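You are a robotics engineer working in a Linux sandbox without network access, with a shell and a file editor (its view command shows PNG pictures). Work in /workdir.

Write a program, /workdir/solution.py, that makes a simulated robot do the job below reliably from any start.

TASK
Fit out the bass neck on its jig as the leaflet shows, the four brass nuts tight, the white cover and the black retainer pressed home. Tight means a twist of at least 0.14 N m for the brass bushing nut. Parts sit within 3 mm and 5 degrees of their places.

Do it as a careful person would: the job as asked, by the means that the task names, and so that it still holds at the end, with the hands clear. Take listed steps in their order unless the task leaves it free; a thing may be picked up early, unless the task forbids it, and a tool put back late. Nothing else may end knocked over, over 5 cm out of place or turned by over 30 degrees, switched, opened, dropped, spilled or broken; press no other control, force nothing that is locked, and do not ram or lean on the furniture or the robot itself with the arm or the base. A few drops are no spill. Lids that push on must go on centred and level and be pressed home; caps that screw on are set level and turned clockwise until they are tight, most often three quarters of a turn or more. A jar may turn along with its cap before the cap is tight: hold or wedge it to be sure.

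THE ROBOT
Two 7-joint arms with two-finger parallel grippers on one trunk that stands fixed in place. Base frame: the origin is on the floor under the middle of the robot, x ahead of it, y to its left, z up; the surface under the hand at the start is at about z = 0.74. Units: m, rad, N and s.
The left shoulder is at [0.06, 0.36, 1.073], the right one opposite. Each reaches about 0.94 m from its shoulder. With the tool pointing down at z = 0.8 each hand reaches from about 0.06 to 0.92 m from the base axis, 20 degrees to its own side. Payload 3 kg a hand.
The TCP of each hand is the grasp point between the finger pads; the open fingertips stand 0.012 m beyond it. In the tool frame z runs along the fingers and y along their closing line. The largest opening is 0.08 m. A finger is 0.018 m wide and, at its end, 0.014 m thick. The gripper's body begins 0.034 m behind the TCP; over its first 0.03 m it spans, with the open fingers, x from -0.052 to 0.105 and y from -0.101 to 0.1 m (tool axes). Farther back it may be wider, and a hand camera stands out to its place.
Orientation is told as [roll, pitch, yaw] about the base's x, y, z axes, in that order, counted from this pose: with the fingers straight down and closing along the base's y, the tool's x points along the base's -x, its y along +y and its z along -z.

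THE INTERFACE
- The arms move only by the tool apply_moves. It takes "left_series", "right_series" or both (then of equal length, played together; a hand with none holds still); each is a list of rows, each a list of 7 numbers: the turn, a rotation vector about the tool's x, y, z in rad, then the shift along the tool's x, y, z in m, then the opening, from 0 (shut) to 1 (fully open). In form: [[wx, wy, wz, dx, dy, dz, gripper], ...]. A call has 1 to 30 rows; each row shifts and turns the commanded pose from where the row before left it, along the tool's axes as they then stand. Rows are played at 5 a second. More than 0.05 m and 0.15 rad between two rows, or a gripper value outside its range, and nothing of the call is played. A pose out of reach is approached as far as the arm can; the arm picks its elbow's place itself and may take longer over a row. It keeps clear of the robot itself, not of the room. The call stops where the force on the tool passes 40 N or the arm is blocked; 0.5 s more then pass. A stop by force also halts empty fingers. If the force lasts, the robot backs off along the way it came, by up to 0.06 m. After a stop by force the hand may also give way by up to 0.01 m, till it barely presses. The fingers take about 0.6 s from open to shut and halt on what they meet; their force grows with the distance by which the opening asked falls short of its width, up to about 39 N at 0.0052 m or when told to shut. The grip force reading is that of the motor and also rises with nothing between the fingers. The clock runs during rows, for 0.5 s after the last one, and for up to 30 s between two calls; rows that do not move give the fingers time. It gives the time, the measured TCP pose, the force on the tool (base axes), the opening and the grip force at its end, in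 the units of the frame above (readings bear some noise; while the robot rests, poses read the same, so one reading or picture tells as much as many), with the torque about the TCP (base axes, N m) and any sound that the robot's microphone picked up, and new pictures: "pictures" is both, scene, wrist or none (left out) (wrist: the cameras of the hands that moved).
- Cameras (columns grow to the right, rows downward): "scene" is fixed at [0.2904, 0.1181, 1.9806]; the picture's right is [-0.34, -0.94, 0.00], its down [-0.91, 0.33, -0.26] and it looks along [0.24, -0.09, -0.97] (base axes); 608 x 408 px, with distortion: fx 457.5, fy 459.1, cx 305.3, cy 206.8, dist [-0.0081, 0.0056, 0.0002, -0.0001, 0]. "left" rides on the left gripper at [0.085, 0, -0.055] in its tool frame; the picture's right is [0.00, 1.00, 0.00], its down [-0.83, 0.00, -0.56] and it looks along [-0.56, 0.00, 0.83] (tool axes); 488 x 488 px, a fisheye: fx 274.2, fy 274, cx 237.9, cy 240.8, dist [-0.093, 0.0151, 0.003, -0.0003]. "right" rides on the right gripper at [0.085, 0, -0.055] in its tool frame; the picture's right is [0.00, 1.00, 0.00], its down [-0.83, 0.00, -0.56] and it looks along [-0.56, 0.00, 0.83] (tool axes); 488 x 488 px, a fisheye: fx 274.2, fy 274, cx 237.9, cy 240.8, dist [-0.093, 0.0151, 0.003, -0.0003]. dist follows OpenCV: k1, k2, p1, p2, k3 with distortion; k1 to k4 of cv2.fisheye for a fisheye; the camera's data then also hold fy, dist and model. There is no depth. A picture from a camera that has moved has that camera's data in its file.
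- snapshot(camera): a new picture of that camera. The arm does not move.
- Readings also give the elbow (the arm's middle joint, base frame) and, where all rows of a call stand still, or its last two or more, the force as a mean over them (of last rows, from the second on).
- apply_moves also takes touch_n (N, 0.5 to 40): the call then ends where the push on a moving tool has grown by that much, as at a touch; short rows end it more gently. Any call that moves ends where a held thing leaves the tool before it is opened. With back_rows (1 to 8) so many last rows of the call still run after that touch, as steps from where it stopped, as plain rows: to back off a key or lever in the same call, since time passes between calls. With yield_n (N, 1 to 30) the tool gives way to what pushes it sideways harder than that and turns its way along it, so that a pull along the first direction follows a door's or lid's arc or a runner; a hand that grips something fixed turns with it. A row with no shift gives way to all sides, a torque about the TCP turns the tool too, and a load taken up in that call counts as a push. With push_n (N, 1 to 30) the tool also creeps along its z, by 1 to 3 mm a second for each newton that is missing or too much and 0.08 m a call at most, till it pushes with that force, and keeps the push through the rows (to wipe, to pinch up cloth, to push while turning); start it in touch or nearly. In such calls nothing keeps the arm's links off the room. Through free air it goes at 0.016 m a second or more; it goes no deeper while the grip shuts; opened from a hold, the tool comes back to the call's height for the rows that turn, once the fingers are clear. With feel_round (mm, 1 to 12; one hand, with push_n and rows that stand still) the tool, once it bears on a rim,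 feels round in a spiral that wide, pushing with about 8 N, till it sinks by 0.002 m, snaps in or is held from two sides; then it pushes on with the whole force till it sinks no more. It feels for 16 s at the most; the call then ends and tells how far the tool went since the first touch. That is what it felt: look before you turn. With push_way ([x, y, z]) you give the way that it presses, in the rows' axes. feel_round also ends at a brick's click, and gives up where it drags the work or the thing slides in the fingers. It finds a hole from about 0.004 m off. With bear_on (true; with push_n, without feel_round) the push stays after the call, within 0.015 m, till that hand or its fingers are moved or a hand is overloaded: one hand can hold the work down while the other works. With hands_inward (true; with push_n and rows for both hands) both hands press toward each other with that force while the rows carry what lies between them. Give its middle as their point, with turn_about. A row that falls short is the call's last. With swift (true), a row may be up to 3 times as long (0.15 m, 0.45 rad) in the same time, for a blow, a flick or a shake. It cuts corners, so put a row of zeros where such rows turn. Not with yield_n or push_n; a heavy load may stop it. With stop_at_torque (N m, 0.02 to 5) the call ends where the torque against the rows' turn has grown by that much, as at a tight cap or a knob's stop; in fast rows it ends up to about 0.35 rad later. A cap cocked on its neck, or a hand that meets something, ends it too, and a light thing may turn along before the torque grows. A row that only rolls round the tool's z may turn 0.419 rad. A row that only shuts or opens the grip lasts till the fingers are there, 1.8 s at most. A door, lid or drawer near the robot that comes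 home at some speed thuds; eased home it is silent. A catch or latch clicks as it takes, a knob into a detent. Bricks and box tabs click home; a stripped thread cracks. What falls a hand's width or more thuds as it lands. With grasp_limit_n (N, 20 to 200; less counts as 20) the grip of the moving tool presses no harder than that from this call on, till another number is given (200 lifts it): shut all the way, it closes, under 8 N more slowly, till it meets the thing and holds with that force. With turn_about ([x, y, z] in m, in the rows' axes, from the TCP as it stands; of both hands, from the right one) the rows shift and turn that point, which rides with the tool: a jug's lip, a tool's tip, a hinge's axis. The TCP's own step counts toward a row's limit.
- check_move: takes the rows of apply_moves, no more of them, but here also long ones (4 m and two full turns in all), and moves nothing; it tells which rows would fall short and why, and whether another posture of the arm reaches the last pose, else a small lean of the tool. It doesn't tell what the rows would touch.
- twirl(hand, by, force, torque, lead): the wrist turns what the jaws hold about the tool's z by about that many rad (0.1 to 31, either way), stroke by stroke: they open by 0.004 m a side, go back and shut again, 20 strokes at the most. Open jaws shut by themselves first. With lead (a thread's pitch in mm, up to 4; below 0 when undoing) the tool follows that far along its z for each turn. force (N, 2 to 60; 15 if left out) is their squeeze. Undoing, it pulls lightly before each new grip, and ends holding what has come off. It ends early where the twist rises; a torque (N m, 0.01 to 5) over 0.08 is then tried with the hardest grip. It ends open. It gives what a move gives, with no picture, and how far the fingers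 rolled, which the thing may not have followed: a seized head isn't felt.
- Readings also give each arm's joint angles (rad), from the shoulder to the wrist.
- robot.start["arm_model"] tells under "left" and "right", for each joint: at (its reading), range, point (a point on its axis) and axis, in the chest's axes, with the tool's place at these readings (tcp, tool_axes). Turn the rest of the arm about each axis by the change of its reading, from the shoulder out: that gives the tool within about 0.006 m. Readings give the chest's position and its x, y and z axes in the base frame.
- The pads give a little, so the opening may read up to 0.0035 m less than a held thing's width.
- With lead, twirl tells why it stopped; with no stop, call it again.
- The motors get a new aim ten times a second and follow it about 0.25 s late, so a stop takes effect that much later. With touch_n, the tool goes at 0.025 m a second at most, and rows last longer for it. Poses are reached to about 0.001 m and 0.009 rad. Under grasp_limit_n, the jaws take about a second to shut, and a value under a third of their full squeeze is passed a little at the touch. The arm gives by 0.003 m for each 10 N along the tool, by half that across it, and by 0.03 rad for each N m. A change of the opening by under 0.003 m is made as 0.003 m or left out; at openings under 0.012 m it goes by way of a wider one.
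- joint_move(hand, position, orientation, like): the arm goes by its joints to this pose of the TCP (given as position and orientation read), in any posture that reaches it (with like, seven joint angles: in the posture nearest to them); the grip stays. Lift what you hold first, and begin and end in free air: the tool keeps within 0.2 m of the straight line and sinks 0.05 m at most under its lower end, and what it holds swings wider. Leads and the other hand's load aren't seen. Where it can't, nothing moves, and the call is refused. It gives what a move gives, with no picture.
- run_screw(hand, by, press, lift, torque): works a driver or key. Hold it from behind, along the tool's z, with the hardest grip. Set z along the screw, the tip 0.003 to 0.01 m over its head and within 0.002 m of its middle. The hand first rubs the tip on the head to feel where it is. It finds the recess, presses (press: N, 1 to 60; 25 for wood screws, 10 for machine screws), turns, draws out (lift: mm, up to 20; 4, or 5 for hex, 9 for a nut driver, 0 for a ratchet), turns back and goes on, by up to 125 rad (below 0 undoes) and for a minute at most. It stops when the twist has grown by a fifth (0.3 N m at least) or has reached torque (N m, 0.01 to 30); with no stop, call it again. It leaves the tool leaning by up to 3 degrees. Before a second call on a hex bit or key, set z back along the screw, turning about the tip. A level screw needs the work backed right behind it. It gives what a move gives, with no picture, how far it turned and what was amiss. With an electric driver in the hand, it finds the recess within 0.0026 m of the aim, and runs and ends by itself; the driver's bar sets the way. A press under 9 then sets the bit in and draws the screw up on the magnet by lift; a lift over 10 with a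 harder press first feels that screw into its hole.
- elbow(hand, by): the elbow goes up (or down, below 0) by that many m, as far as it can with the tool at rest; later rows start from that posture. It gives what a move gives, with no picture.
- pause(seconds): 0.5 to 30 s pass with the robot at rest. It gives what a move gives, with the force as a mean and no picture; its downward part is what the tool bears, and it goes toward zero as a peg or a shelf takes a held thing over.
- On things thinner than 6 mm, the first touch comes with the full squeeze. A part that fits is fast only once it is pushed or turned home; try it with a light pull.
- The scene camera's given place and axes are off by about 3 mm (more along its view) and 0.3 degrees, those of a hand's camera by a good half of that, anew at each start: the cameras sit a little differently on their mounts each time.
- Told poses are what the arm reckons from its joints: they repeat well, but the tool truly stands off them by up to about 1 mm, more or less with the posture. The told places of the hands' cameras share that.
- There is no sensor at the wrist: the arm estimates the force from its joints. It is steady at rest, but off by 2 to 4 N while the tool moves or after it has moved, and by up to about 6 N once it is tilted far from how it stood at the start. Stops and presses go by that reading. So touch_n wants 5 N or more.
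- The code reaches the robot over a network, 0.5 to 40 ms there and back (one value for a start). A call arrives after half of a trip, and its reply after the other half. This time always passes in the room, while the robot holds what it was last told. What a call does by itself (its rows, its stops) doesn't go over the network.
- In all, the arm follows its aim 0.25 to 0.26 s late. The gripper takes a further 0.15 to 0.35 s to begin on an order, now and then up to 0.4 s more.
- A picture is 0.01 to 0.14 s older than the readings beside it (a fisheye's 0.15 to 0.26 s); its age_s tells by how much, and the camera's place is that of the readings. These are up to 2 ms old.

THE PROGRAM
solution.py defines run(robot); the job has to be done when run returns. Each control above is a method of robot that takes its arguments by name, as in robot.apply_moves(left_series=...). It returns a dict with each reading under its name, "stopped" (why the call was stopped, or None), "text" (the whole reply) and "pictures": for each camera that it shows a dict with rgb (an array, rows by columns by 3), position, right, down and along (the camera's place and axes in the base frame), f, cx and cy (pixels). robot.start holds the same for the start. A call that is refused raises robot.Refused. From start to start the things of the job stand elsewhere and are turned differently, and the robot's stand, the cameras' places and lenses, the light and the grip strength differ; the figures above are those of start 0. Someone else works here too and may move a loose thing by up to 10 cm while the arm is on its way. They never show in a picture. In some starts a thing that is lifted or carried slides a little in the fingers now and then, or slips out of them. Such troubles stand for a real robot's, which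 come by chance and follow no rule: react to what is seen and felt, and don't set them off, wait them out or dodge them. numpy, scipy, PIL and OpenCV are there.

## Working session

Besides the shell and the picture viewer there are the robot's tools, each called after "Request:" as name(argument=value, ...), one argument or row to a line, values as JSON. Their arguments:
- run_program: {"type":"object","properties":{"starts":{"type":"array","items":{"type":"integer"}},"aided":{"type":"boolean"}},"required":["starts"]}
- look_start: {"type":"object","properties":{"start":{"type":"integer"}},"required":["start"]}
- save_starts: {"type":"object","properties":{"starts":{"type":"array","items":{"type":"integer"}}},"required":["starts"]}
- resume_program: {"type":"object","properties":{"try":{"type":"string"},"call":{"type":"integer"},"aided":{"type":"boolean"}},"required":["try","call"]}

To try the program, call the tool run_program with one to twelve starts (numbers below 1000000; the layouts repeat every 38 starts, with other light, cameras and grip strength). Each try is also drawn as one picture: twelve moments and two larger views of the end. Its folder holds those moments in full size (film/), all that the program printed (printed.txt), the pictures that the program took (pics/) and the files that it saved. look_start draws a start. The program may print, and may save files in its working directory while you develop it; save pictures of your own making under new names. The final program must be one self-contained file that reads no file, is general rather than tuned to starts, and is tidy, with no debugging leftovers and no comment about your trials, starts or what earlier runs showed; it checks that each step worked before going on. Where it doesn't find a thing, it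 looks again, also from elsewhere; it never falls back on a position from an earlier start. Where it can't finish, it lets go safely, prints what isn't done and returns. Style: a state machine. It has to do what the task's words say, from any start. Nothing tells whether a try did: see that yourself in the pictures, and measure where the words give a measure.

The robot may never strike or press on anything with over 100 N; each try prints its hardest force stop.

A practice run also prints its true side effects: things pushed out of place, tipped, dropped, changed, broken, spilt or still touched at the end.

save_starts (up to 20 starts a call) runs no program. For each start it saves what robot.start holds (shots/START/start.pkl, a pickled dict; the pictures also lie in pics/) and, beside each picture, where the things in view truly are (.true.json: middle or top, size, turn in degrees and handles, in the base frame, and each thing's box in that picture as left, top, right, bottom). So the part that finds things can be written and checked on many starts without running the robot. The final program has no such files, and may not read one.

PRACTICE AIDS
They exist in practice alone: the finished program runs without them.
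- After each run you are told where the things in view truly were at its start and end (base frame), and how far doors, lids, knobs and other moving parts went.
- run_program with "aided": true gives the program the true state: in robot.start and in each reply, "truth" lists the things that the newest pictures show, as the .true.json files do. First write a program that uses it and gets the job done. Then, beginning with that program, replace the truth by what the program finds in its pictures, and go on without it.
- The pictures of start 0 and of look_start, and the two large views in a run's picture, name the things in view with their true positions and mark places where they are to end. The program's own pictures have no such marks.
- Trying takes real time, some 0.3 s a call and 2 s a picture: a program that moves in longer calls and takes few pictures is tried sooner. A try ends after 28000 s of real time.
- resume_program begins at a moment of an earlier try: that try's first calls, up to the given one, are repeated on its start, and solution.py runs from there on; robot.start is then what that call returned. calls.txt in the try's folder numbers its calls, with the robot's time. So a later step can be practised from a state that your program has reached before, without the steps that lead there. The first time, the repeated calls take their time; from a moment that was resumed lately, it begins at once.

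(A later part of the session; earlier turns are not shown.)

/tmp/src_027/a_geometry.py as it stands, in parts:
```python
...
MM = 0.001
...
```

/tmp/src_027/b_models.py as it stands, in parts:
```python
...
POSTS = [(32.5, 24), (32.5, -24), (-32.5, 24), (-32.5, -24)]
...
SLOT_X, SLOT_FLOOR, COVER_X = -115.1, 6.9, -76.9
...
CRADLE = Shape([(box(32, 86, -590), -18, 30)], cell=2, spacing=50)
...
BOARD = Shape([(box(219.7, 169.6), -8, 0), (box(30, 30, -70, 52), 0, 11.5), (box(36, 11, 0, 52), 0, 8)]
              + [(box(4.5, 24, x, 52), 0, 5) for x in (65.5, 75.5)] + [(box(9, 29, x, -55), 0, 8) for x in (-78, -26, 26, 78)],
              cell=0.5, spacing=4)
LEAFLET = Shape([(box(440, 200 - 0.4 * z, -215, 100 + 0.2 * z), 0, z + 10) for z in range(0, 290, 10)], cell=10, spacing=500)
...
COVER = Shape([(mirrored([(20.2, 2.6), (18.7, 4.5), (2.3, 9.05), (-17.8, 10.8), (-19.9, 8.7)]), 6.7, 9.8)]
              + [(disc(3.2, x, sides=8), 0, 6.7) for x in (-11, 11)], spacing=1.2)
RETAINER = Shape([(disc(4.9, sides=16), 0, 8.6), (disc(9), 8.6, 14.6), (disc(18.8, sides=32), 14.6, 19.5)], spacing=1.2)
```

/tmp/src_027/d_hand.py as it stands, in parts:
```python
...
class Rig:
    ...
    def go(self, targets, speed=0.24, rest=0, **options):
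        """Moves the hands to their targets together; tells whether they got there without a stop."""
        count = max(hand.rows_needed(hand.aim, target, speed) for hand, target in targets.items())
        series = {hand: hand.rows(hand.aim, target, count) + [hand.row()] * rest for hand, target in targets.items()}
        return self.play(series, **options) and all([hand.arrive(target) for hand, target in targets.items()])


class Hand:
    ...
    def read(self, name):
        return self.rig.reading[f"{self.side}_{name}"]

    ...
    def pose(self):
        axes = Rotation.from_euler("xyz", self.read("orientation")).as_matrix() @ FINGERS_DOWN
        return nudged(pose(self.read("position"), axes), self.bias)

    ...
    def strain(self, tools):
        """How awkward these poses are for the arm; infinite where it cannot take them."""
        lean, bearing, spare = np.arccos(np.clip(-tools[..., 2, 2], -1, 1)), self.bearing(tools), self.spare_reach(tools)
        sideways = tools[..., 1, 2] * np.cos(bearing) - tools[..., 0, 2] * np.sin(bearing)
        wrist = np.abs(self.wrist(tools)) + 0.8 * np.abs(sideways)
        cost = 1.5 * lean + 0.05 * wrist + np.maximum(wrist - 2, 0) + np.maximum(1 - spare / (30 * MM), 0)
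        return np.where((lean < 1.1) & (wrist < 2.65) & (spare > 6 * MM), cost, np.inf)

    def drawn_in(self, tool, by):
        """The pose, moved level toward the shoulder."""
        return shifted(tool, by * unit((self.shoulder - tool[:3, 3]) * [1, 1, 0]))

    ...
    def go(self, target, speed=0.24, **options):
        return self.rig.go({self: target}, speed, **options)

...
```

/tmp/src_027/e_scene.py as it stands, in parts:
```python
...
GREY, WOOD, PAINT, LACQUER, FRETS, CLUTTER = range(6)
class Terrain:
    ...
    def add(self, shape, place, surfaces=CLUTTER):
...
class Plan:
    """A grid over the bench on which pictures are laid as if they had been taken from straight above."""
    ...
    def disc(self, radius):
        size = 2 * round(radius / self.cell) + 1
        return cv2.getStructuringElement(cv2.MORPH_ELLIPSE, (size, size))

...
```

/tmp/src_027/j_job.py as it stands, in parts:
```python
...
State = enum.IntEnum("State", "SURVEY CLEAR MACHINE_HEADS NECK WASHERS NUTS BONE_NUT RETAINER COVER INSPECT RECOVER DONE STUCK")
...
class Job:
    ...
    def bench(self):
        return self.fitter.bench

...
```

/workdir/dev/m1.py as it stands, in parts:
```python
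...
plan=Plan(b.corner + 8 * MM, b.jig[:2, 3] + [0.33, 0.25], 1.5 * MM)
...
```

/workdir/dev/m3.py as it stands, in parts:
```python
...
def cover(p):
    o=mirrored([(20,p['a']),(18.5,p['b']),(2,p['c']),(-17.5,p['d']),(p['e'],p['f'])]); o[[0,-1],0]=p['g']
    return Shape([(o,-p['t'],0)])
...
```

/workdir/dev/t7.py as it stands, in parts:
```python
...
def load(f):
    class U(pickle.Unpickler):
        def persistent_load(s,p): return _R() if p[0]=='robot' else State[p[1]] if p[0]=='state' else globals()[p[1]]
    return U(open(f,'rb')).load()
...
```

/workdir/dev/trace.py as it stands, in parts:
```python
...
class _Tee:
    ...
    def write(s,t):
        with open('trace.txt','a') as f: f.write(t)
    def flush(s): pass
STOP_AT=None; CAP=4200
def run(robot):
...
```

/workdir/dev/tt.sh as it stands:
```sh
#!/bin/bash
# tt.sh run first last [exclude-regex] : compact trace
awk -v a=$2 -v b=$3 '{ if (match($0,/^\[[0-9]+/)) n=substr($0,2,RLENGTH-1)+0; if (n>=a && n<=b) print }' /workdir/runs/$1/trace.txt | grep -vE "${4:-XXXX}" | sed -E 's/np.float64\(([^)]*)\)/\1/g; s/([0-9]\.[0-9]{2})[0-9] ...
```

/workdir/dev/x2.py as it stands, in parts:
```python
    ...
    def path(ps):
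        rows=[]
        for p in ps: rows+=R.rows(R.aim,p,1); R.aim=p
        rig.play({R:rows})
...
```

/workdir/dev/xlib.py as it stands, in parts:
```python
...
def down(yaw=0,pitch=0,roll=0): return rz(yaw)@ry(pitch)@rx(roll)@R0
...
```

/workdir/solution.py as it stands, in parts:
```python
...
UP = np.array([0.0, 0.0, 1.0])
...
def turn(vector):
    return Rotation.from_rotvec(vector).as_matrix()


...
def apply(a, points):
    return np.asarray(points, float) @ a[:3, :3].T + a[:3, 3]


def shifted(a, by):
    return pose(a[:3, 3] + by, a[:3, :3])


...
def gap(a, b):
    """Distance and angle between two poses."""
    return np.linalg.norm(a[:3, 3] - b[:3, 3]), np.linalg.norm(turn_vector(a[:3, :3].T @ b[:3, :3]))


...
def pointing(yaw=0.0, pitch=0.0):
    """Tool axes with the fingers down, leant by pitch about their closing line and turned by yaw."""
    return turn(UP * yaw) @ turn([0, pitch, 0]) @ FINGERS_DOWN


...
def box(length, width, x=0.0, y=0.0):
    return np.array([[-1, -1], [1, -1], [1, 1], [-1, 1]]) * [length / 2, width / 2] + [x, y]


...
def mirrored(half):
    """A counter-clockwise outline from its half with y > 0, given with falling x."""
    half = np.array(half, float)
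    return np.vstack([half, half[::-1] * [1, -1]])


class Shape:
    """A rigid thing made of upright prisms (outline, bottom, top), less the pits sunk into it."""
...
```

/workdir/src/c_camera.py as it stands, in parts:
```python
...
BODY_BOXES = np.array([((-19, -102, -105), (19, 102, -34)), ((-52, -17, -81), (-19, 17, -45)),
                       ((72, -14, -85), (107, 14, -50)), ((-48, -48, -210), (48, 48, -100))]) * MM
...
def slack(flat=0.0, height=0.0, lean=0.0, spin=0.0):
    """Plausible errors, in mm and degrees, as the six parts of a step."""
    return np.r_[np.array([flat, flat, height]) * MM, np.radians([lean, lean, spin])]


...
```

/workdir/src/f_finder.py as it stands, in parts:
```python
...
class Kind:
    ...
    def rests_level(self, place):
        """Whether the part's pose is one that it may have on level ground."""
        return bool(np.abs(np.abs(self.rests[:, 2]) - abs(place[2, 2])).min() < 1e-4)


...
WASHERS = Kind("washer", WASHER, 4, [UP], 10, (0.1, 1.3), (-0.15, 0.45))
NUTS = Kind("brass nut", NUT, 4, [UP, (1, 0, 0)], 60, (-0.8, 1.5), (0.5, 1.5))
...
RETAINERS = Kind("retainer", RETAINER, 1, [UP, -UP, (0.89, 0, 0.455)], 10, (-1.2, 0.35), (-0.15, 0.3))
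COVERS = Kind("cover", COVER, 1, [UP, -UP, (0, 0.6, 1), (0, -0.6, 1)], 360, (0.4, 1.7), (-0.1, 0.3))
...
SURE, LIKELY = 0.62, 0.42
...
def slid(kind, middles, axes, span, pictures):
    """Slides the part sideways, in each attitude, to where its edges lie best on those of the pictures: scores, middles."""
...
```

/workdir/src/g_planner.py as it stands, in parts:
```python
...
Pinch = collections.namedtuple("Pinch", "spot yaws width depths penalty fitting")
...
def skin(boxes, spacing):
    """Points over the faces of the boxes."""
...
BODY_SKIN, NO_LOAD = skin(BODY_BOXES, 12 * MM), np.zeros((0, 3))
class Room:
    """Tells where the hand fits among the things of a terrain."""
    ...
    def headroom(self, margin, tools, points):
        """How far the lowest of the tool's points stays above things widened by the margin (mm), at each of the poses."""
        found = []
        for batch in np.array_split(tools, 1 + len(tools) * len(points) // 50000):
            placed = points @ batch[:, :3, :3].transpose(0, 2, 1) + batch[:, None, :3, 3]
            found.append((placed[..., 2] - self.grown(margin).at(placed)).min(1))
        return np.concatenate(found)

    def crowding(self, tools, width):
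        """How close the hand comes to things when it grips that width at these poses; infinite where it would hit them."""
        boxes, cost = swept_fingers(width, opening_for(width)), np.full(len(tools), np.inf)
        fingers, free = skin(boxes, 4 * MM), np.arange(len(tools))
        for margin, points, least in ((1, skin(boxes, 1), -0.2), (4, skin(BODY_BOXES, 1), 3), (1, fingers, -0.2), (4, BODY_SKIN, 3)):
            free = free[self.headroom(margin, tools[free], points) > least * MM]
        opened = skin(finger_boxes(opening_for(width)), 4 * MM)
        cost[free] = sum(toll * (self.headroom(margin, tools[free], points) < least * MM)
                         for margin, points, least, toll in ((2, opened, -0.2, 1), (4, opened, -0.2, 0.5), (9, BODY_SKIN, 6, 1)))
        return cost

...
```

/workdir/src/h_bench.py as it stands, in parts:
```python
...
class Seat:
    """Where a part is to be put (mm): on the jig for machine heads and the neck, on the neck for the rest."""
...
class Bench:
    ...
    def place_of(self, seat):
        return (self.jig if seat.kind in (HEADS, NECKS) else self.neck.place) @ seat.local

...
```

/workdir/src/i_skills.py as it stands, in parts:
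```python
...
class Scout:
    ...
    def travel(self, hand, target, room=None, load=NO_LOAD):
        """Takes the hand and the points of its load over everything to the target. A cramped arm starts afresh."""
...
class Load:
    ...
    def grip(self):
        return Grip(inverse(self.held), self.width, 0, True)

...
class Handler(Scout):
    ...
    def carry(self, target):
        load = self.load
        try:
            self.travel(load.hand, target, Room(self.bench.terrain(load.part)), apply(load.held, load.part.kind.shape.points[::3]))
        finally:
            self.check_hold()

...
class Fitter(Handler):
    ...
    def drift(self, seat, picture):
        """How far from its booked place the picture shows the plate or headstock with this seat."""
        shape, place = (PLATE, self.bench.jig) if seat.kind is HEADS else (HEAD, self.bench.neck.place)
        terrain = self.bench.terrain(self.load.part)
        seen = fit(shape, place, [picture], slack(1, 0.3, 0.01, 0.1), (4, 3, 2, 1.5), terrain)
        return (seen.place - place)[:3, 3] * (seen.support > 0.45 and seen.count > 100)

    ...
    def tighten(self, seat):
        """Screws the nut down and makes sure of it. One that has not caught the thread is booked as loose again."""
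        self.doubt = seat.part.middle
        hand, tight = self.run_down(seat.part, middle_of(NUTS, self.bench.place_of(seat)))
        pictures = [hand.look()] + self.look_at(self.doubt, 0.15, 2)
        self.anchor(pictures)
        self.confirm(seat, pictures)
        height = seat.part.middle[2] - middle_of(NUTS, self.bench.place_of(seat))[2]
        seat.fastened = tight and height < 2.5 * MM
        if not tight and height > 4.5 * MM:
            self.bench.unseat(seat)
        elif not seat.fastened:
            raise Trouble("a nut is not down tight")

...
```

```bash
cd /workdir && for s in 23 27 34 37 30; do echo == $s; grep -E "MOVE|insert|DRAG" runs/028_start$s/trace.txt | awk '/MOVE|DRAG/{m=$3" "$4" "$5} /insert False/{print m, $0}' | sed -E 's/np.float64\(([^)]*)\)/\1/g; s/, / /g; s/ t=[0-9]+//' | cut -c1-130; done; dev/tt.sh 028_start27 464 535 "anchor|STATE|TRUTH"
```

```text
== 23
MOVE retainer [558.0 [484]  insert False off [0.12 -0.06 6.01] [0.1 0.24 0.05]
MOVE retainer [558.0 [489]  insert False off [0.19 0.04 6.01] [0.21 -0.16 0.04]
MOVE retainer [558.0 [495]  insert False off [-0.13 -0.39 6.01] [-0.13 -0.09 1.37]
== 27
MOVE retainer [527.0 [389]  insert False off [0.45 0.46 6.01] [-0.22 -0.12 0.05]
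MOVE retainer [527.0 [397]  insert False off [0.15 0.08 6.0] [-0.08 -0.13 -0.07]
MOVE retainer [527.0 [403]  insert False off [0.11 -0.5 6.02] [0.04 0.26 1.48]
MOVE retainer [527.0 [409]  insert False off [0.24 0.85 6.0] [-0.02 -0.02 -1.42]
MOVE retainer [527.0 [419]  insert False off [-0.41 0.07 6.01] [-0.05 0.07 0.04]
== 34
MOVE retainer [416.0 [415]  insert False off [0.14 -0.49 6.01] [-0.17 -0.12 -0.26]
MOVE retainer [416.0 [424]  insert False off [0.52 0.03 6.01] [0.11 -0.12 0.06]
MOVE retainer [416.0 [430]  insert False off [0.05 -1.0 6.01] [-0.07 0.11 1.19]
== 37
MOVE cover [400.0 [412]  insert False off [-0.38 -2.47 9.7] [0.17 -0.25 0.03]
MOVE cover [400.0 [416]  insert False off [-1.99 -2.0 30.75] [-0.13 0.15 -0.16]
MOVE cover [400.0 [421]  insert False off [0.09 -1.37 9.09] [0.09 -0.19 1.2]
MOVE cover [400.0 [426]  insert False off [-2.02 -0.51 9.46] [0.13 -0.06 -1.11]
== 30
MOVE machine head [76]  insert False off [-1.56 -0.33 5.25] [0.12 0.01 0.9]
MOVE machine head [83]  insert False off [0.37 5.54 5.85] [0.3 -0.12 -0.35]
[466] examine cover [619.07 -93.46 743.34] [-31.86 4.36 -115.4] -> ['[619.36 -93.85 744.56] [-30.52 1.45 -115.44]']
[466] search_near [ 0.646 -0.052 0.749] missing {}
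[466] MOVE cover [621 -93 749] seat left>left cost 2.4 lean 14,20 w22 p0.5
[468] UNWIND right [0.028 -0.602 -0.536 2.63 -0.333 1.07 -0.26]
[470] sure cover [0.44 0.83 -0.44] [-0.09 0.23 -0.56] s=0.81 n=108
[475] grasp w 0.0198 want 0.0216 miss [0.54 0 0.58]
COVER: the cover has slipped out of the fingers
[486] found in 1s [('cove' [692 -37 745] 0.79 31)]
[491] examine cover [694.53 -37.51 740.63] [21.92 -27.97 -100.97] -> ['[694.75 -37.4 740.63] [21.87 -28.05 -101.27]']
[491] search_near [0.586 0.022 0.842] missing {}
[498] MOVE cover [692 -37 745] spot right>right cost 1.8 lean 36,5 w40 p0.7
[501] sure cover [-0.36 0.29 -0] [-0 -0 0.33] s=0.85 n=127
[505] grasp w 0.0387 want 0.0401 miss [0.55 0 -0.13]
[508] inhand [-0.4 -0.1 -0.2] [0.1 0.4 -0.9] s=0.68/0.68 n=96 0.0387
[517] examine cover [321.26 168.42 739.94] [-0.08 -0.19 -150] -> ['[322.06 167.29 740.05] [-0 0 -151.53]']
[517] MOVE cover [322 167 745] seat right>right cost 0.1 lean 0,0 w22 p0.0
[519] sure cover [-0.28 -0.1 0.02] [0 -0 -0.04] s=0.83 n=126
[522] grasp w 0.02 want 0.0216 miss [-0.01 0 0]
[525] inhand [-0.1 -0.3 -0.1] [-0.3 0.1 -1] s=0.62/0.62 n=93 0.02
[525] drift [-0.2 0.21 0.46] s=0.54 n=330
[531] insert True off [0.29 0.38 0.57] [0.17 -0.12 -0.07]
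[534] seen_in cover 1/1 True s=0.82 n=126 tones [0.85 0.1 0.02] off [-0.1 -0 3.1] TRUE [0.515 0.249 0.799] -90.0 0
```

```bash
cd /workdir && dev/tt.sh 028_start37 398 445 "anchor|STATE|TRUTH" 190; sed -n 408,417p runs/028_start37/log.txt | cut -c1-420
```

```text
[399] push 22 {} went [0.5 -0.1 -1.3] z 821.3 F [-7.9 -5.1 21] ['heard: snap']
[401] seen_in retainer 1/1 True s=0.46 n=51 tones [-0.33 0 -0] off [-0.4 -0.2 0] TRUE [0.615 0.123 0.8] -90.0 0
[402] MOVE cover [400 -175 745] seat right>right cost 0.7 lean 0,0 w22 p0.0
[404] sure cover [-0.1 0.21 0.03] [0 0 -0.1] s=0.74 n=126
[407] grasp w 0.02 want 0.0216 miss [-0.14 0 -0.48]
[410] inhand [0.1 -0.4 1.2] [-0.1 -5.1 -0.6] s=0.65/0.58 n=94 SLID 0.02
[410] drift [-0 -0 0] s=0.34 n=330
[412] insert False off [-0.38 -2.47 9.7] [0.17 -0.25 0.03]
[415] inhand [0.1 0 0] [-0.1 0.2 0.2] s=0.66/0.66 n=94 0.02
[415] drift [1.33 0.38 0.27] s=0.47 n=337
[416] insert False off [-1.99 -2 30.75] [-0.13 0.15 -0.16]
[419] inhand [0 -0 -0] [-0.2 -0 0] s=0.66/0.66 n=94 0.02
[419] drift [1.1 0.07 0.37] s=0.51 n=344
[421] insert False off [0.09 -1.37 9.09] [0.09 -0.19 1.2]
[424] inhand [-0 0 -0] [-0.1 0.1 -0] s=0.68/0.68 n=94 0.02
[424] drift [1.43 0.02 0.48] s=0.51 n=344
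[426] insert False off [-2.02 -0.51 9.46] [0.13 -0.06 -1.11]
[429] inhand [0.1 -0 -0] [-0.1 0 0] s=0.67/0.67 n=94 0.02
[429] drift [0 0 -0] s=0.43 n=344
[434] bears_on -0.54
[435] push 12 {'feel_round': 4} went [-0.4 2 -4.4] z 810.8 F [-0.9 -4.5 10.3] []
[435] insert True off [-0.61 1.88 0.21] [0.56 -0.24 0.85]
[438] seen_in cover 1/1 True s=0.76 n=142 tones [1.11 0.04 0.02] off [0.5 -0.2 2.5] TRUE [0.614 0.199 0.799] -88.0 0
[443] push 22 {} went [0.4 1 -1] z 814.2 F [-10.8 -3.8 23] ['heard: snap']
[445] seen_in cover 1/1 True s=0.83 n=126 tones [0.72 0.04 0.02] off [-0.5 1.4 1.6] TRUE [0.615 0.2 0.798] -89.0 0
408 t=808.1 apply_moves {'right_series': '2 rows sum [0.0, 0.0, 0.0, -0.0, -0.0, -0.015] g=0.000'} -> stop=None position=[0.3972, -0.1659, 0.7723] orientation=[0.0, -0.002, 1.822] force=[-2.1, 1.4, -1.6] torque=[-0.2, -0.28, -0.03] width=0.02 grasp_force=30.9 joint angles=[-0.134, 0.368, 0.476, 2.658, -0.833, 0.223, -0.689] :: 
409 t=812.7 apply_moves {'right_series': '19 rows sum [0.0003, 0.0025, 0.2535, -0.3418, -0.2643, -0.0811] g=0.000'} -> stop=None position=[0.6143, 0.209, 0.854] orientation=[0.002, -0.002, 1.569] force=[-2.3, 0.2, 0.2] torque=[-0.04, -0.41, -0.09] width=0.02 grasp_force=31.1 joint angles=[0.539, 1.203, 0.572, 0.824, -0.562, 1.234, -0.597] :: 
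410 t=813.6 apply_moves {'right_series': '1 rows sum [0.0, 0.0, 0.0, 0.0, 0.0, 0.0] g=0.000'} -> stop=None position=[0.6144, 0.2087, 0.8538] orientation=[0.002, -0.002, 1.569] force=[-2.0, 0.1, -1.1] torque=[-0.09, -0.47, -0.14] width=0.02 grasp_force=30.6 joint angles=[0.536, 1.201, 0.572, 0.829, -0.562, 1.23, -0.597] :: 
411 t=816.6 apply_moves {'right_series': '4 rows sum [0.0022, 0.0903, 0.0121, -0.0024, -0.0, 0.0329] g=0.000'} -> stop=None position=[0.6139, 0.208, 0.8219] orientation=[-0.007, 0.087, 1.557] force=[-1.8, -0.6, 0.1] torque=[0.11, -0.31, -0.05] width=0.02 grasp_force=31.4 joint angles=[0.757, 1.335, 0.176, 0.541, -0.243, 1.337, -0.688] :: 
412 t=817.5 apply_moves {'right_series': '4 rows sum [-0.0018, 0.0012, 0.0001, -0.001, -0.0001, 0.0003] g=0.000'} -> stop=None position=[0.6138, 0.208, 0.8217] orientation=[-0.007, 0.087, 1.557] force=[-1.7, -0.6, 0.1] torque=[0.11, -0.29, -0.07] width=0.02 grasp_force=30.8 joint angles=[0.757, 1.335, 0.176, 0.541, -0.243, 1.337, -0.688] :: right hand out of reach, approached as far as the arm can: row 1 (row 1: the 
413 t=818.8 apply_moves {'right_series': '3 rows sum [0.0, 0.0, 0.0, 0.0017, -0.0001, -0.0199] g=0.000'} -> stop=None position=[0.6137, 0.2084, 0.8416] orientation=[-0.007, 0.087, 1.557] force=[-0.3, 1.1, -0.2] torque=[-0.26, -0.18, -0.06] width=0.02 grasp_force=31.1 joint angles=[0.754, 1.288, 0.178, 0.574, -0.241, 1.349, -0.686] :: 
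414 t=819.9 apply_moves {'right_series': '1 rows sum [-0.0044, 0.003, 0.0001, -0.0013, -0.0006, -0.0125] g=0.000'} -> stop=None position=[0.6125, 0.2082, 0.8539] orientation=[0.002, 0.091, 1.557] force=[-3.1, -0.9, -0.7] torque=[0.17, -0.35, 0.08] width=0.02 grasp_force=31.1 joint angles=[0.759, 1.297, 0.178, 0.525, -0.236, 1.398, -0.695] :: 
415 t=821.0 apply_moves {'right_series': '1 rows sum [0.0, 0.0, 0.0, 0.0, 0.0, 0.0] g=0.000'} -> stop=None position=[0.6126, 0.2082, 0.8538] orientation=[0.002, 0.091, 1.557] force=[-3.1, -0.9, -0.7] torque=[0.18, -0.35, 0.07] width=0.02 grasp_force=30.5 joint angles=[0.759, 1.299, 0.178, 0.525, -0.236, 1.398, -0.695] :: 
416 t=822.6 apply_moves {'right_series': '4 rows sum [0.0041, -0.0037, -0.0026, -0.0041, -0.0017, 0.0324] g=0.000'} -> stop=None position=[0.6134, 0.2088, 0.843] orientation=[-0.002, 0.089, 1.557] force=[-2.7, -1.0, -0.4] torque=[0.0, -0.48, 0.06] width=0.02 grasp_force=31.0 joint angles=[0.771, 1.354, 0.164, 0.449, -0.223, 1.412, -0.702] :: right hand out of reach, approached as far as the arm can: row 2 (row 2: the
417 t=824.0 apply_moves {'right_series': '3 rows sum [0.0, 0.0, 0.0, 0.0018, -0.0, -0.0199] g=0.000'} -> stop=None position=[0.6132, 0.2088, 0.8628] orientation=[-0.002, 0.089, 1.557] force=[-3.0, -0.9, -0.9] torque=[-0.05, -0.47, -0.18] width=0.02 grasp_force=30.8 joint angles=[0.787, 1.276, 0.087, 0.538, -0.147, 1.396, -0.712] :: 
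```

```bash
cd /workdir && dev/tt.sh 028_start27 376 428 "anchor|STATE|TRUTH" 150;  dev/tt.sh 028_start34 403 440 "anchor|STATE|TRUTH" 150
```

```text
[378] seen_in bone nut 1/1 True s=0.81 n=96 tones [0.66 0.18 0.04] off [1 -0.1 -0] TRUE [0.516 0.287 0.811] 91.0 0
[379] MOVE retainer [527 10 758] seat right>right cost 0.0 lean 0,0 w19 p0.0
[381] sure retainer [1.62 1.1 -0.01] [0 -0 0.06] s=0.71 n=64
[384] grasp w 0.0177 want 0.0188 miss [0.58 0 -0.66]
[387] inhand [-0.2 0.2 -0.8] [-0.2 -0.4 0] s=0.64/0.64 n=58 0.0177
[387] drift [0.01 -0.21 0.08] s=0.62 n=324
[389] bears_on 0.31
[389] insert False off [0.45 0.46 6.01] [-0.22 -0.12 0.05]
[392] inhand [-0.4 -0 -0] [-0 -0.4 -0] s=0.68/0.68 n=58 0.0177
[392] drift [0.19 -0.63 0.1] s=0.61 n=337
[397] bears_on 0.18
[397] insert False off [0.15 0.08 6] [-0.08 -0.13 -0.07]
[400] inhand [0.2 -0.1 -0.1] [0 3.4 0] s=0.71/0.61 n=57 SLID 0.0177
[400] drift [0.27 -0.48 0.26] s=0.62 n=329
[403] bears_on 0.45
[403] insert False off [0.11 -0.5 6.02] [0.04 0.26 1.48]
[406] inhand [-0.6 0.1 0] [0.1 0.2 -0] s=0.70/0.70 n=60 0.0177
[406] drift [-0.1 0.12 0.09] s=0.60 n=306
[409] bears_on -0.02
[409] insert False off [0.24 0.85 6] [-0.02 -0.02 -1.42]
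[412] inhand [0 -0.1 0] [-0 0.4 0] s=0.66/0.66 n=57 0.0177
[412] drift [-0.03 0.13 0.1] s=0.56 n=305
[419] bears_on -0.41
[419] insert False off [-0.41 0.07 6.01] [-0.05 0.07 0.04]
[422] inhand [1.7 -0.1 -0.5] [-0 11.6 -0] s=0.61/0.49 n=61 SLID 0.0177
[422] drift [0.2 0.08 0.02] s=0.58 n=313
[426] insert True off [-0.32 0.45 -0.66] [0.15 -0.03 -0.1]
[404] sure retainer [0.13 0.57 0] [0 0 0.21] s=0.56 n=65
[407] grasp w 0.0177 want 0.0188 miss [-0.73 0 0.55]
[410] inhand [-0.1 0.1 -0.1] [-0.2 -0.5 0] s=0.56/0.56 n=59 0.0177
[410] drift [-0.35 0.19 0.05] s=0.66 n=260
[415] bears_on -0.22
[415] insert False off [0.14 -0.49 6.01] [-0.17 -0.12 -0.26]
[418] inhand [0.3 -0 0] [-0 0.1 0] s=0.61/0.61 n=59 0.0177
[418] drift [-0.12 0.1 0.15] s=0.67 n=265
[424] bears_on 0.11
[424] insert False off [0.52 0.03 6.01] [0.11 -0.12 0.06]
[427] inhand [-0.2 -0 0] [-0 -0.1 0] s=0.60/0.60 n=59 0.0177
[427] drift [-0.18 -0.46 0.01] s=0.61 n=266
[430] bears_on -0.17
[430] insert False off [0.05 -1 6.01] [-0.07 0.11 1.19]
[433] inhand [0.2 0.1 0] [0.1 0.1 -0] s=0.63/0.63 n=59 0.0177
[433] drift [-0.12 -0.19 -0.03] s=0.64 n=270
[439] insert True off [0.3 0.81 -1.96] [0.19 0.07 -1.41]
```

```bash
cd /workdir && dev/tt.sh 028_start30 60 95 "anchor|STATE|TRUTH" 170; for r in runs/02[678]_*; do echo -n "$(basename $r):$(grep -E "MOVE|insert" $r/trace.txt | awk '/MOVE/{m=$4} /insert False/{printf "%s", substr(m,1,1)}') "; done
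```

```text
[61] insert True off [-0.59 -0.21 -0.57] [0.26 -0.22 0.09]
[64] seen_in MH 1/1 True s=0.58 n=232 tones [0.4 0.08 0.03] off [-0.1 0.4 -1] TRUE [0.612 -0.009 0.797] -89.0 0
[64] MOVE MH [389 -182 766] seat right>right cost 0.2 lean 0,0 w14 p0.0
[66] sure MH [-0.75 0.51 0] [0 -0 -0.61] s=0.60 n=213
[69] grasp w 0.013 want 0.0137 miss [-0.26 0 0.41]
[72] inhand [-0.3 -0.3 9.9] [0.3 -1 0.9] s=0.50/0.35 n=115 SLID 0.0124
[72] drift [-0.56 0.39 -0.38] s=0.70 n=272
[76] push 8 {'feel_round': 3} went [-2 -0.3 -4.7] z 814.6 F [-3.5 0.1 9.6] []
[76] insert False off [-1.56 -0.33 5.25] [0.12 0.01 0.9]
[79] inhand [0.2 0.6 0.2] [-0.3 0.1 -1] s=0.51/0.51 n=115 0.0126
[79] drift [-0.25 0.02 -0.32] s=0.73 n=301
[83] push 8 {'feel_round': 3} went [0.3 5.4 0.7] z 815.4 F [-1.3 2.4 6.5] []
[83] insert False off [0.37 5.54 5.85] [0.3 -0.12 -0.35]
[86] inhand [6.6 5.5 -0] [0.5 -0.4 -13.6] s=0.60/0.41 n=129 SLID 0.0124
[86] drift [-0.35 0.28 -0.6] s=0.74 n=279
[93] insert True off [0.95 -0.21 0.94] [0.18 -0.11 1.25]
026_start13: 026_start16: 026_start21: 026_start24: 027_start22: 027_start25: 027_start26: 027_start27: 027_start30:rrrrrrrrr 027_start32: 027_start36: 027_start5: 028_start15:r 028_start23:rrr 028_start27:rrrrr 028_start28: 028_start29: 028_start30:mm 028_start32: 028_start33: 028_start34:rrr 028_start35: 028_start37:cccc 028_start6: 
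```

```bash
cd /workdir && python3 - <<'E'
def sub(f,a,b):
    s=open(f).read(); assert s.count(a)==1,(f,a,s.count(a)); open(f,'w').write(s.replace(a,b))
sub('src/d_hand.py','np.maximum(1 - spare / (30 * MM), 0)','1.6 * np.maximum(1 - spare / (35 * MM), 0)')
E
awk 'length>125 {print FILENAME":"FNR": "$0}' src/*.py; cat src/a_geometry.py | sed -n 1,40p
```

```text
src/b_models.py:14: PLATE_RIBS = Shape([(box(115, 90), -18, -5.5)] + [(box(115, width, 0, y), -5.5, 0) for y, width in ((0, 22), (41, 8), (-41, 8))]
src/b_models.py:15:                    + [(box(length, 90, x), -5.5, 0) for x, length in ((0, 36), (52.2, 10.6), (-52.2, 10.6))], cell=2, spacing=50)
src/b_models.py:21:               (mirrored([(-107.5, 20.2), (-200, 21.9)]), 2, SLOT_FLOOR), (mirrored([(SLOT_X - 3, 20.3), (-200, 21.9)]), 2, 10.7)],
src/b_models.py:22:              [(disc(14.8, x, y), -14, 0) for x, y in POSTS] + [(disc(5.7, sides=12), -8, 0), (disc(7.4, COVER_X, sides=12), -0.5, 0)]
src/b_models.py:31:               + [(box(4.5, 24, x, 52), 0, 5) for x in (65.5, 75.5)] + [(box(9, 29, x, -55), 0, 8) for x in (-78, -26, 26, 78)],
src/b_models.py:37:                       (box(22, 4.2, 22.5), 9.6, 11.6), (mirrored([(57.8, 10.4), (52, 13.8), (46.1, 14.3), (33.5, 5.1)]), 10, 11.6)],
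src/c_camera.py:5: CAMERA_SEAT = pose([0.085, 0, -0.055], np.c_[[0, 1, 0], unit(np.array([-0.125, 0, -0.085])), unit(np.array([-0.085, 0, 0.125]))])
src/d_hand.py:123:         return [pose(start[:3, 3] + share * (end - start)[:3, 3], turn(UP * yaw * share) @ start[:3, :3] @ turn(rest * share))
src/e_scene.py:172:     lines = [np.abs(xs - slope * (ys - y) - x) < 4 * MM for slope in np.arange(-0.3, 0.31, 0.015) for x, y in zip(xs[::4], ys[::4])]
src/f_finder.py:91:                     sums = cv2.GaussianBlur(np.dstack([rest * plain[..., None], plain]).astype(np.float32), (0, 0), width / plan.cell)
src/f_finder.py:162:             scores, middles = slid(kind, middles[best] + chance.normal(0, 20 * MM * spread, (len(best), 1)) * UP, axes, 4 * MM, pictures)
src/f_finder.py:165:     return [pose(middle - one @ shape.middle, one) for score, middle, one in found[:300] if score > max(0.18, 0.75 * found[0][0])]
src/f_finder.py:255:     score -= 0.06 * max(sunk(kind, place, terrain) / MM - 2.5, 0) + 0.04 * np.clip(overhang(kind, place, terrain) / MM - 1, 0, 3)
src/f_finder.py:283:             resting, uneven = kind.rests_level(guess), len(levels_near(terrain, middle_of(kind, guess), kind.shape.radius)) > 1
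src/g_planner.py:15:     WASHERS: [Pinch((0, 0, 0.75), ALL_ROUND, 22.6, (3.75,), 0, True), Pinch((0, 0, 0.75), ALL_ROUND, 22.6, (0.75,), 2.5, True)],
src/g_planner.py:102:         for margin, points, least in ((1, skin(boxes, 1), -0.2), (4, skin(BODY_BOXES, 1), 3), (1, fingers, -0.2), (4, BODY_SKIN, 3)):
src/g_planner.py:106:                          for margin, points, least, toll in ((2, opened, -0.2, 1), (4, opened, -0.2, 0.5), (9, BODY_SKIN, 6, 1)))
src/g_planner.py:119:             way = np.array([one for a, b in itertools.pairwise(corners) for one in hand.between(a, b, hand.rows_needed(a, b, 0.07))])
src/g_planner.py:207:         givers, takers = ([hold for hold in group if hold.hand.side == side][:1500] for group, side in ((picks, giver), (puts, taker)))
src/g_planner.py:211:             off = np.arccos(np.clip((wanted @ np.array([hold.grip.tool[:3, :3].ravel() for hold in takers]).T - 1) / 2, -1, 1))
src/g_planner.py:212:             cost = np.add.outer([hold.cost for hold in givers], [hold.cost for hold in takers]) + np.where(off < 0.85, off, np.inf)
src/h_bench.py:43:         self.seats += [Seat(BONES, SLOT_X, 0, SLOT_FLOOR, math.pi / 2), Seat(RETAINERS, 0, 0, -8), Seat(COVERS, COVER_X, 0, -6.7)]
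src/h_bench.py:113:         things = [(JIG_BASE, self.jig, WOOD), (PLATE_RIBS, self.jig, PAINT), (CRADLE, self.jig, CLUTTER), (LEAFLET, self.leaflet, CLUTTER)]
src/h_bench.py:132:         return Plan(np.maximum(spot[:2] - radius, self.corner + 8 * MM), np.maximum(spot[:2], self.corner) + radius, 1.5 * MM)
src/h_bench.py:230:         tools = np.array([pose(top, yaw=yaw) @ pose([side * MM, 0, 0], pointing(0, pitch)) @ pose([9 * MM * np.sign(pitch), 0, -12 * MM])
src/i_skills.py:41:                 hand.go(hand.drawn_in(shifted(hand.aim, UP * max(1 - hand.aim[2, 3], 0)), 0.1 * np.sign(hand.extent - 0.5)), speed)
src/i_skills.py:201:                 if seen.score < max(LIKELY, *(rival.score - 0.06 for rival in rivals)) or gap(seen.place, part.place)[0] > 2.5 * MM:
src/i_skills.py:279:         """Takes in that the part was stopped by a face at that height, unless it is deeper; tells how far off it was thought."""
src/i_skills.py:330:             self.travel(load.hand, target, Room(self.bench.terrain(load.part)), apply(load.held, load.part.kind.shape.points[::3]))
src/i_skills.py:342:         loose, terrain = slack(2, 0.1, 0, 4) if part.kind.rests_level(part.place) else slack(1, 0.5, 2, 3), self.bench.terrain(part)
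src/i_skills.py:345:         least = max([0.3] + [rival.support - 0.08 for rival in rivals if rival.count > 0.8 * seen.count and gap(rival.place, seen.place)[0] > MM])
src/i_skills.py:474: TRIES = [(0, 0, 0), (0, 0, 0), (0.7, 0, 0.025), (-0.7, 0, -0.025), (0, 0, 0), (0, 0.6, 0), (0, -0.6, 0), (1.4, 0, 0), (-1.4, 0, 0)]
src/i_skills.py:489:         """Brings the load over its goal and looks at both; gives the goal, or another if that now serves better, and its drift."""
src/i_skills.py:595:         found = [hold._replace(cost=hold.cost + 0.5 * hand.is_parked) for hand in self.rig.hands for hold in holds(hand, grips, [place], room)]
src/i_skills.py:602:         """Presses on the seated part with the shut fingers, harder if it does not snap in, and makes sure that it is down."""
src/i_skills.py:603:         self.doubt, home = seat.part.middle, self.bench.place_of(seat) @ pose([0, 0, seat.kind.shape.corners[:, 2].max() + 12 * MM])
src/j_job.py:5: State = enum.IntEnum("State", "SURVEY CLEAR MACHINE_HEADS NECK WASHERS NUTS BONE_NUT RETAINER COVER INSPECT RECOVER DONE STUCK")
src/j_job.py:30:         handlers = {State.SURVEY: self.survey, State.CLEAR: self.clear, State.INSPECT: self.inspect, State.RECOVER: self.recover}
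import collections
import contextlib
import copy
import enum
import functools
import itertools
import math

import cv2
import numpy as np
from scipy import ndimage, optimize, spatial
from scipy.spatial.transform import Rotation

MM = 0.001
UP = np.array([0.0, 0.0, 1.0])
FINGERS_DOWN = np.diag([-1.0, 1.0, -1.0])


# ---------------------------------------------------------------- poses (4 x 4 matrices)

def turn(vector):
    return Rotation.from_rotvec(vector).as_matrix()


def turn_vector(matrix):
    return Rotation.from_matrix(matrix[:3, :3]).as_rotvec()


def pose(place=(0, 0, 0), axes=None, yaw=0.0):
    result = np.eye(4)
    result[:3, :3] = turn(UP * yaw) if axes is None else axes
    result[:3, 3] = place
    return result


def inverse(a):
    return pose(-a[:3, :3].T @ a[:3, 3], a[:3, :3].T)


def apply(a, points):
```

```bash
cd /workdir && cp -r src /tmp/src_028 && python3 - <<'E'
def sub(f,a,b):
    f='src/'+f; s=open(f).read(); assert s.count(a)==1,(f,a,s.count(a)); open(f,'w').write(s.replace(a,b))
sub('b_models.py','''PLATE_RIBS = Shape([(box(115, 90), -18, -5.5)] + [(box(115, width, 0, y), -5.5, 0) for y, width in ((0, 22), (41, 8), (-41, 8))]
                   + [(box(length, 90, x), -5.5, 0) for x, length in ((0, 36), (52.2, 10.6), (-52.2, 10.6))], cell=2, spacing=50)''',
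'''PLATE_RIBS = Shape([(box(115, 90), -18, -5.5)]
                   + [(box(115, width, 0, y), -5.5, 0) for y, width in ((0, 22), (41, 8), (-41, 8))]
                   + [(box(length, 90, x), -5.5, 0) for x, length in ((0, 36), (52.2, 10.6), (-52.2, 10.6))],
                   cell=2, spacing=50)''')
sub('b_models.py','''2, SLOT_FLOOR), (mirrored([(SLOT_X - 3''','''2, SLOT_FLOOR),
              (mirrored([(SLOT_X - 3''')
sub('b_models.py','''for x, y in POSTS] + [(disc(5.7''','''for x, y in POSTS]
             + [(disc(5.7''')
sub('b_models.py','''for x in (65.5, 75.5)] + [(box(9, 29, x, -55), 0, 8) for x in (-78, -26, 26, 78)],
              cell=0.5''','''for x in (65.5, 75.5)]
              + [(box(9, 29, x, -55), 0, 8) for x in (-78, -26, 26, 78)], cell=0.5''')
sub('b_models.py','''9.6, 11.6), (mirrored([(57.8, 10.4), (52, 13.8), (46.1, 14.3), (33.5, 5.1)]), 10, 11.6)],
                     creases=False)''','''9.6, 11.6),
                      (mirrored([(57.8, 10.4), (52, 13.8), (46.1, 14.3), (33.5, 5.1)]), 10, 11.6)], creases=False)''')
sub('c_camera.py','''-0.055], np.c_[[0, 1, 0]''','''-0.055],
                   np.c_[[0, 1, 0]''')
sub('d_hand.py','''(end - start)[:3, 3], turn(UP * yaw * share)''','''(end - start)[:3, 3],
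                     turn(UP * yaw * share)''')
sub('e_scene.py','''< 4 * MM for slope in np.arange(-0.3''','''< 4 * MM
             for slope in np.arange(-0.3''')
sub('f_finder.py','''                    sums = cv2.GaussianBlur(np.dstack([rest * plain[..., None], plain]).astype(np.float32), (0, 0), width / plan.cell)''',
'''                    layers = np.dstack([rest * plain[..., None], plain]).astype(np.float32)
                    sums = cv2.GaussianBlur(layers, (0, 0), width / plan.cell)''')
sub('f_finder.py','''            scores, middles = slid(kind, middles[best] + chance.normal(0, 20 * MM * spread, (len(best), 1)) * UP, axes, 4 * MM, pictures)''',
'''            middles = middles[best] + chance.normal(0, 20 * MM * spread, (len(best), 1)) * UP
            scores, middles = slid(kind, middles, axes, 4 * MM, pictures)''')
sub('f_finder.py','''    return [pose(middle - one @ shape.middle, one) for score, middle, one in found[:300] if score > max(0.18, 0.75 * found[0][0])]''',
'''    least = max(0.18, 0.75 * found[0][0])
    return [pose(middle - one @ shape.middle, one) for score, middle, one in found[:300] if score > least]''')
sub('f_finder.py','''MM - 2.5, 0) + 0.04 * np.clip''','''MM - 2.5, 0)
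    score -= 0.04 * np.clip''')
sub('f_finder.py','''            resting, uneven = kind.rests_level(guess), len(''','''            resting = kind.rests_level(guess)
            uneven = len(''')
sub('g_planner.py','''(3.75,), 0, True), Pinch(''','''(3.75,), 0, True),
              Pinch(''')
sub('g_planner.py','''        fingers, free = skin(boxes, 4 * MM), np.arange(len(tools))
        for margin, points, least in ((1, skin(boxes, 1), -0.2), (4, skin(BODY_BOXES, 1), 3), (1, fingers, -0.2), (4, BODY_SKIN, 3)):
''','''        corners = ((1, skin(boxes, 1), -0.2), (4, skin(BODY_BOXES, 1), 3))
        faces, free = ((1, skin(boxes, 4 * MM), -0.2), (4, BODY_SKIN, 3)), np.arange(len(tools))
        for margin, points, least in corners + faces:
''')
sub('g_planner.py','''        cost[free] = sum(toll * (self.headroom(margin, tools[free], points) < least * MM)
                         for margin, points, least, toll in ((2, opened, -0.2, 1), (4, opened, -0.2, 0.5), (9, BODY_SKIN, 6, 1)))''',
'''        near_misses = ((2, opened, -0.2, 1), (4, opened, -0.2, 0.5), (9, BODY_SKIN, 6, 1))
        cost[free] = sum(toll * (self.headroom(margin, tools[free], points) < least * MM)
                         for margin, points, least, toll in near_misses)''')
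sub('g_planner.py','''itertools.pairwise(corners) for one in hand.between''','''itertools.pairwise(corners)
                            for one in hand.between''')
sub('g_planner.py','''[:1500] for group, side in''','''[:1500]
                          for group, side in''')
sub('g_planner.py','''            off = np.arccos(np.clip((wanted @ np.array([hold.grip.tool[:3, :3].ravel() for hold in takers]).T - 1) / 2, -1, 1))
            cost = np.add.outer([hold.cost for hold in givers], [hold.cost for hold in takers]) + np.where(off < 0.85, off, np.inf)''',
'''            offered = np.array([hold.grip.tool[:3, :3].ravel() for hold in takers])
            off = np.arccos(np.clip((wanted @ offered.T - 1) / 2, -1, 1))
            cost = np.add.outer([hold.cost for hold in givers], [hold.cost for hold in takers])
            cost += np.where(off < 0.85, off, np.inf)''')
sub('h_bench.py','''Seat(RETAINERS, 0, 0, -8), Seat(COVERS''','''Seat(RETAINERS, 0, 0, -8),
                       Seat(COVERS''')
sub('h_bench.py','''(CRADLE, self.jig, CLUTTER), (LEAFLET, self.leaflet, CLUTTER)]
        things += [(BOARD''','''(CRADLE, self.jig, CLUTTER)]
        things += [(LEAFLET, self.leaflet, CLUTTER)] + [(BOARD''')
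sub('h_bench.py','''        return Plan(np.maximum(spot[:2] - radius, self.corner + 8 * MM), np.maximum(spot[:2], self.corner) + radius, 1.5 * MM)''',
'''        low, high = np.maximum(spot[:2] - radius, self.corner + 8 * MM), np.maximum(spot[:2], self.corner) + radius
        return Plan(low, high, 1.5 * MM)''')
sub('h_bench.py','''pointing(0, pitch)) @ pose([9 * MM * np.sign(pitch), 0, -12 * MM])
                          for yaw, pitch, side in choices])''','''pointing(0, pitch))
                          @ pose([9 * MM * np.sign(pitch), 0, -12 * MM]) for yaw, pitch, side in choices])''')
sub('i_skills.py','''                hand.go(hand.drawn_in(shifted(hand.aim, UP * max(1 - hand.aim[2, 3], 0)), 0.1 * np.sign(hand.extent - 0.5)), speed)''',
'''                raised = shifted(hand.aim, UP * max(1 - hand.aim[2, 3], 0))
                hand.go(hand.drawn_in(raised, 0.1 * np.sign(hand.extent - 0.5)), speed)''')
sub('i_skills.py','''                if seen.score < max(LIKELY, *(rival.score - 0.06 for rival in rivals)) or gap(seen.place, part.place)[0] > 2.5 * MM:''',
'''                least = max(LIKELY, *(rival.score - 0.06 for rival in rivals))
                if seen.score < least or gap(seen.place, part.place)[0] > 2.5 * MM:''')
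sub('i_skills.py','''Takes in that the part was stopped by a face at that height, unless it is deeper; tells how far off it was thought.''',
'''Takes in that a face at that height has stopped the part, unless it is deeper; tells how far off it was.''')
sub('i_skills.py','''        load = self.load
        try:
            self.travel(load.hand, target, Room(self.bench.terrain(load.part)), apply(load.held, load.part.kind.shape.points[::3]))''',
'''        load, part = self.load, self.load.part
        try:
            self.travel(load.hand, target, Room(self.bench.terrain(part)), apply(load.held, part.kind.shape.points[::3]))''')
sub('i_skills.py','''        loose, terrain = slack(2, 0.1, 0, 4) if part.kind.rests_level(part.place) else slack(1, 0.5, 2, 3), self.bench.terrain(part)''',
'''        loose = slack(2, 0.1, 0, 4) if part.kind.rests_level(part.place) else slack(1, 0.5, 2, 3)
        terrain = self.bench.terrain(part)''')
sub('i_skills.py','''for rival in rivals if rival.count > 0.8''','''for rival in rivals
                             if rival.count > 0.8''')
sub('i_skills.py','''(0, 0, 0), (0, 0.6, 0), (0, -0.6, 0)''','''(0, 0, 0),
         (0, 0.6, 0), (0, -0.6, 0)''')
sub('i_skills.py','''Brings the load over its goal and looks at both; gives the goal, or another if that now serves better, and its drift.''',
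'''Brings the load over its goal and looks at both; gives the goal, or one that now serves better, and its drift.''')
sub('i_skills.py','''0.5 * hand.is_parked) for hand in self.rig.hands for hold''','''0.5 * hand.is_parked)
                 for hand in self.rig.hands for hold''')
sub('i_skills.py','''Presses on the seated part with the shut fingers, harder if it does not snap in, and makes sure that it is down.''',
'''Presses on the seated part with the shut fingers, harder if it does not snap in, and makes sure it is down.''')
sub('i_skills.py','''        self.doubt, home = seat.part.middle, self.bench.place_of(seat) @ pose(''','''        self.doubt = seat.part.middle
        home = self.bench.place_of(seat) @ pose(''')
sub('j_job.py','''NECK WASHERS NUTS BONE_NUT RETAINER COVER INSPECT RECOVER DONE STUCK")''','''NECK WASHERS NUTS BONE_NUT RETAINER COVER "
                              "INSPECT RECOVER DONE STUCK")''')
sub('j_job.py','''State.CLEAR: self.clear, State.INSPECT''','''State.CLEAR: self.clear,
                    State.INSPECT''')
E
awk 'length>125 {print FILENAME":"FNR": "$0}' src/*.py; python3 - <<'E'
import ast,glob,os,difflib
for f in sorted(glob.glob('/workdir/src/*.py')):
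    a=ast.unparse(ast.parse(open('/tmp/src_028/'+os.path.basename(f)).read())).split('\n'); b=ast.unparse(ast.parse(open(f).read())).split('\n')
    n=[l for l in difflib.unified_diff(a,b,n=0,lineterm='') if l[0] in '+-' and l[:2] not in ('++','--')]
    print(os.path.basename(f),len(n))
E
python3 dev/names.py | grep -v "unused local" | cut -c1-150; cd dev; python3 m1.py | tail -11 | cut -c1-300; cd ..; head -c 600 solution.py | head -5
```

```text
a_geometry.py 0
b_models.py 0
c_camera.py 0
d_hand.py 0
e_scene.py 0
f_finder.py 15
g_planner.py 14
h_bench.py 7
i_skills.py 22
j_job.py 0
unused globals ['run']
foreign attrs ['CORNER', 'Counter', 'IntEnum', 'Refused', 'SIZE', 'T', '_replace', 'all', 'any', 'append', 'apply_moves', 'argmax', 'argmin', 'as_matr
unused defs ['run']
long lines 0
round rss 265 peak 289 cpu 14.6
parts rss 317 peak 316 cpu 64.5
[('mac', np.float64(0.616), [543.4, -340.1, 740.1]), ('mac', np.float64(0.614), [592.5, -245.7, 740.2]), ('mac', np.float64(0.587), [685.7, -260.9, 740.1]), ('mac', np.float64(0.532), [461.4, -66.0, 740.1]), ('cov', np.float64(0.601), [400.4, -175.3, 740.1]), ('bon', np.float64(0.629), [476.6, -235.
clear rss 295 peak 404 cpu 69.2
machine head rss 330 peak 404 cpu 75.7
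cover rss 330 peak 404 cpu 75.8
bone nut rss 330 peak 404 cpu 76.0
brass nut rss 330 peak 404 cpu 76.2
washer rss 330 peak 404 cpu 76.6
retainer rss 330 peak 404 cpu 76.7
thorough rss 330 peak 404 cpu 77.5
import collections
import contextlib
import copy
import enum
import functools
```

```bash
cd /workdir && python3 - <<'E'
f='src/a_geometry.py'; s=open(f).read()
open(f,'w').write('''"""Fits out a bass neck on its jig in the leaflet's order: machine heads, neck, washers, nuts, bone nut, retainer, cover.

Everything is found by fitting the edges of simple models of the kit to the pictures of the hand cameras. A planner
chooses hand and grip for each part, every step is checked by sight or touch, and Job, at the end, is the state machine.
"""
'''+s)
E
sed -i 's/CAP=4200/CAP=7000/' dev/trace.py; dev/build.sh trace.py; rm -rf runs/01*/p0*.pkl
```

```text
2693 solution.py
```

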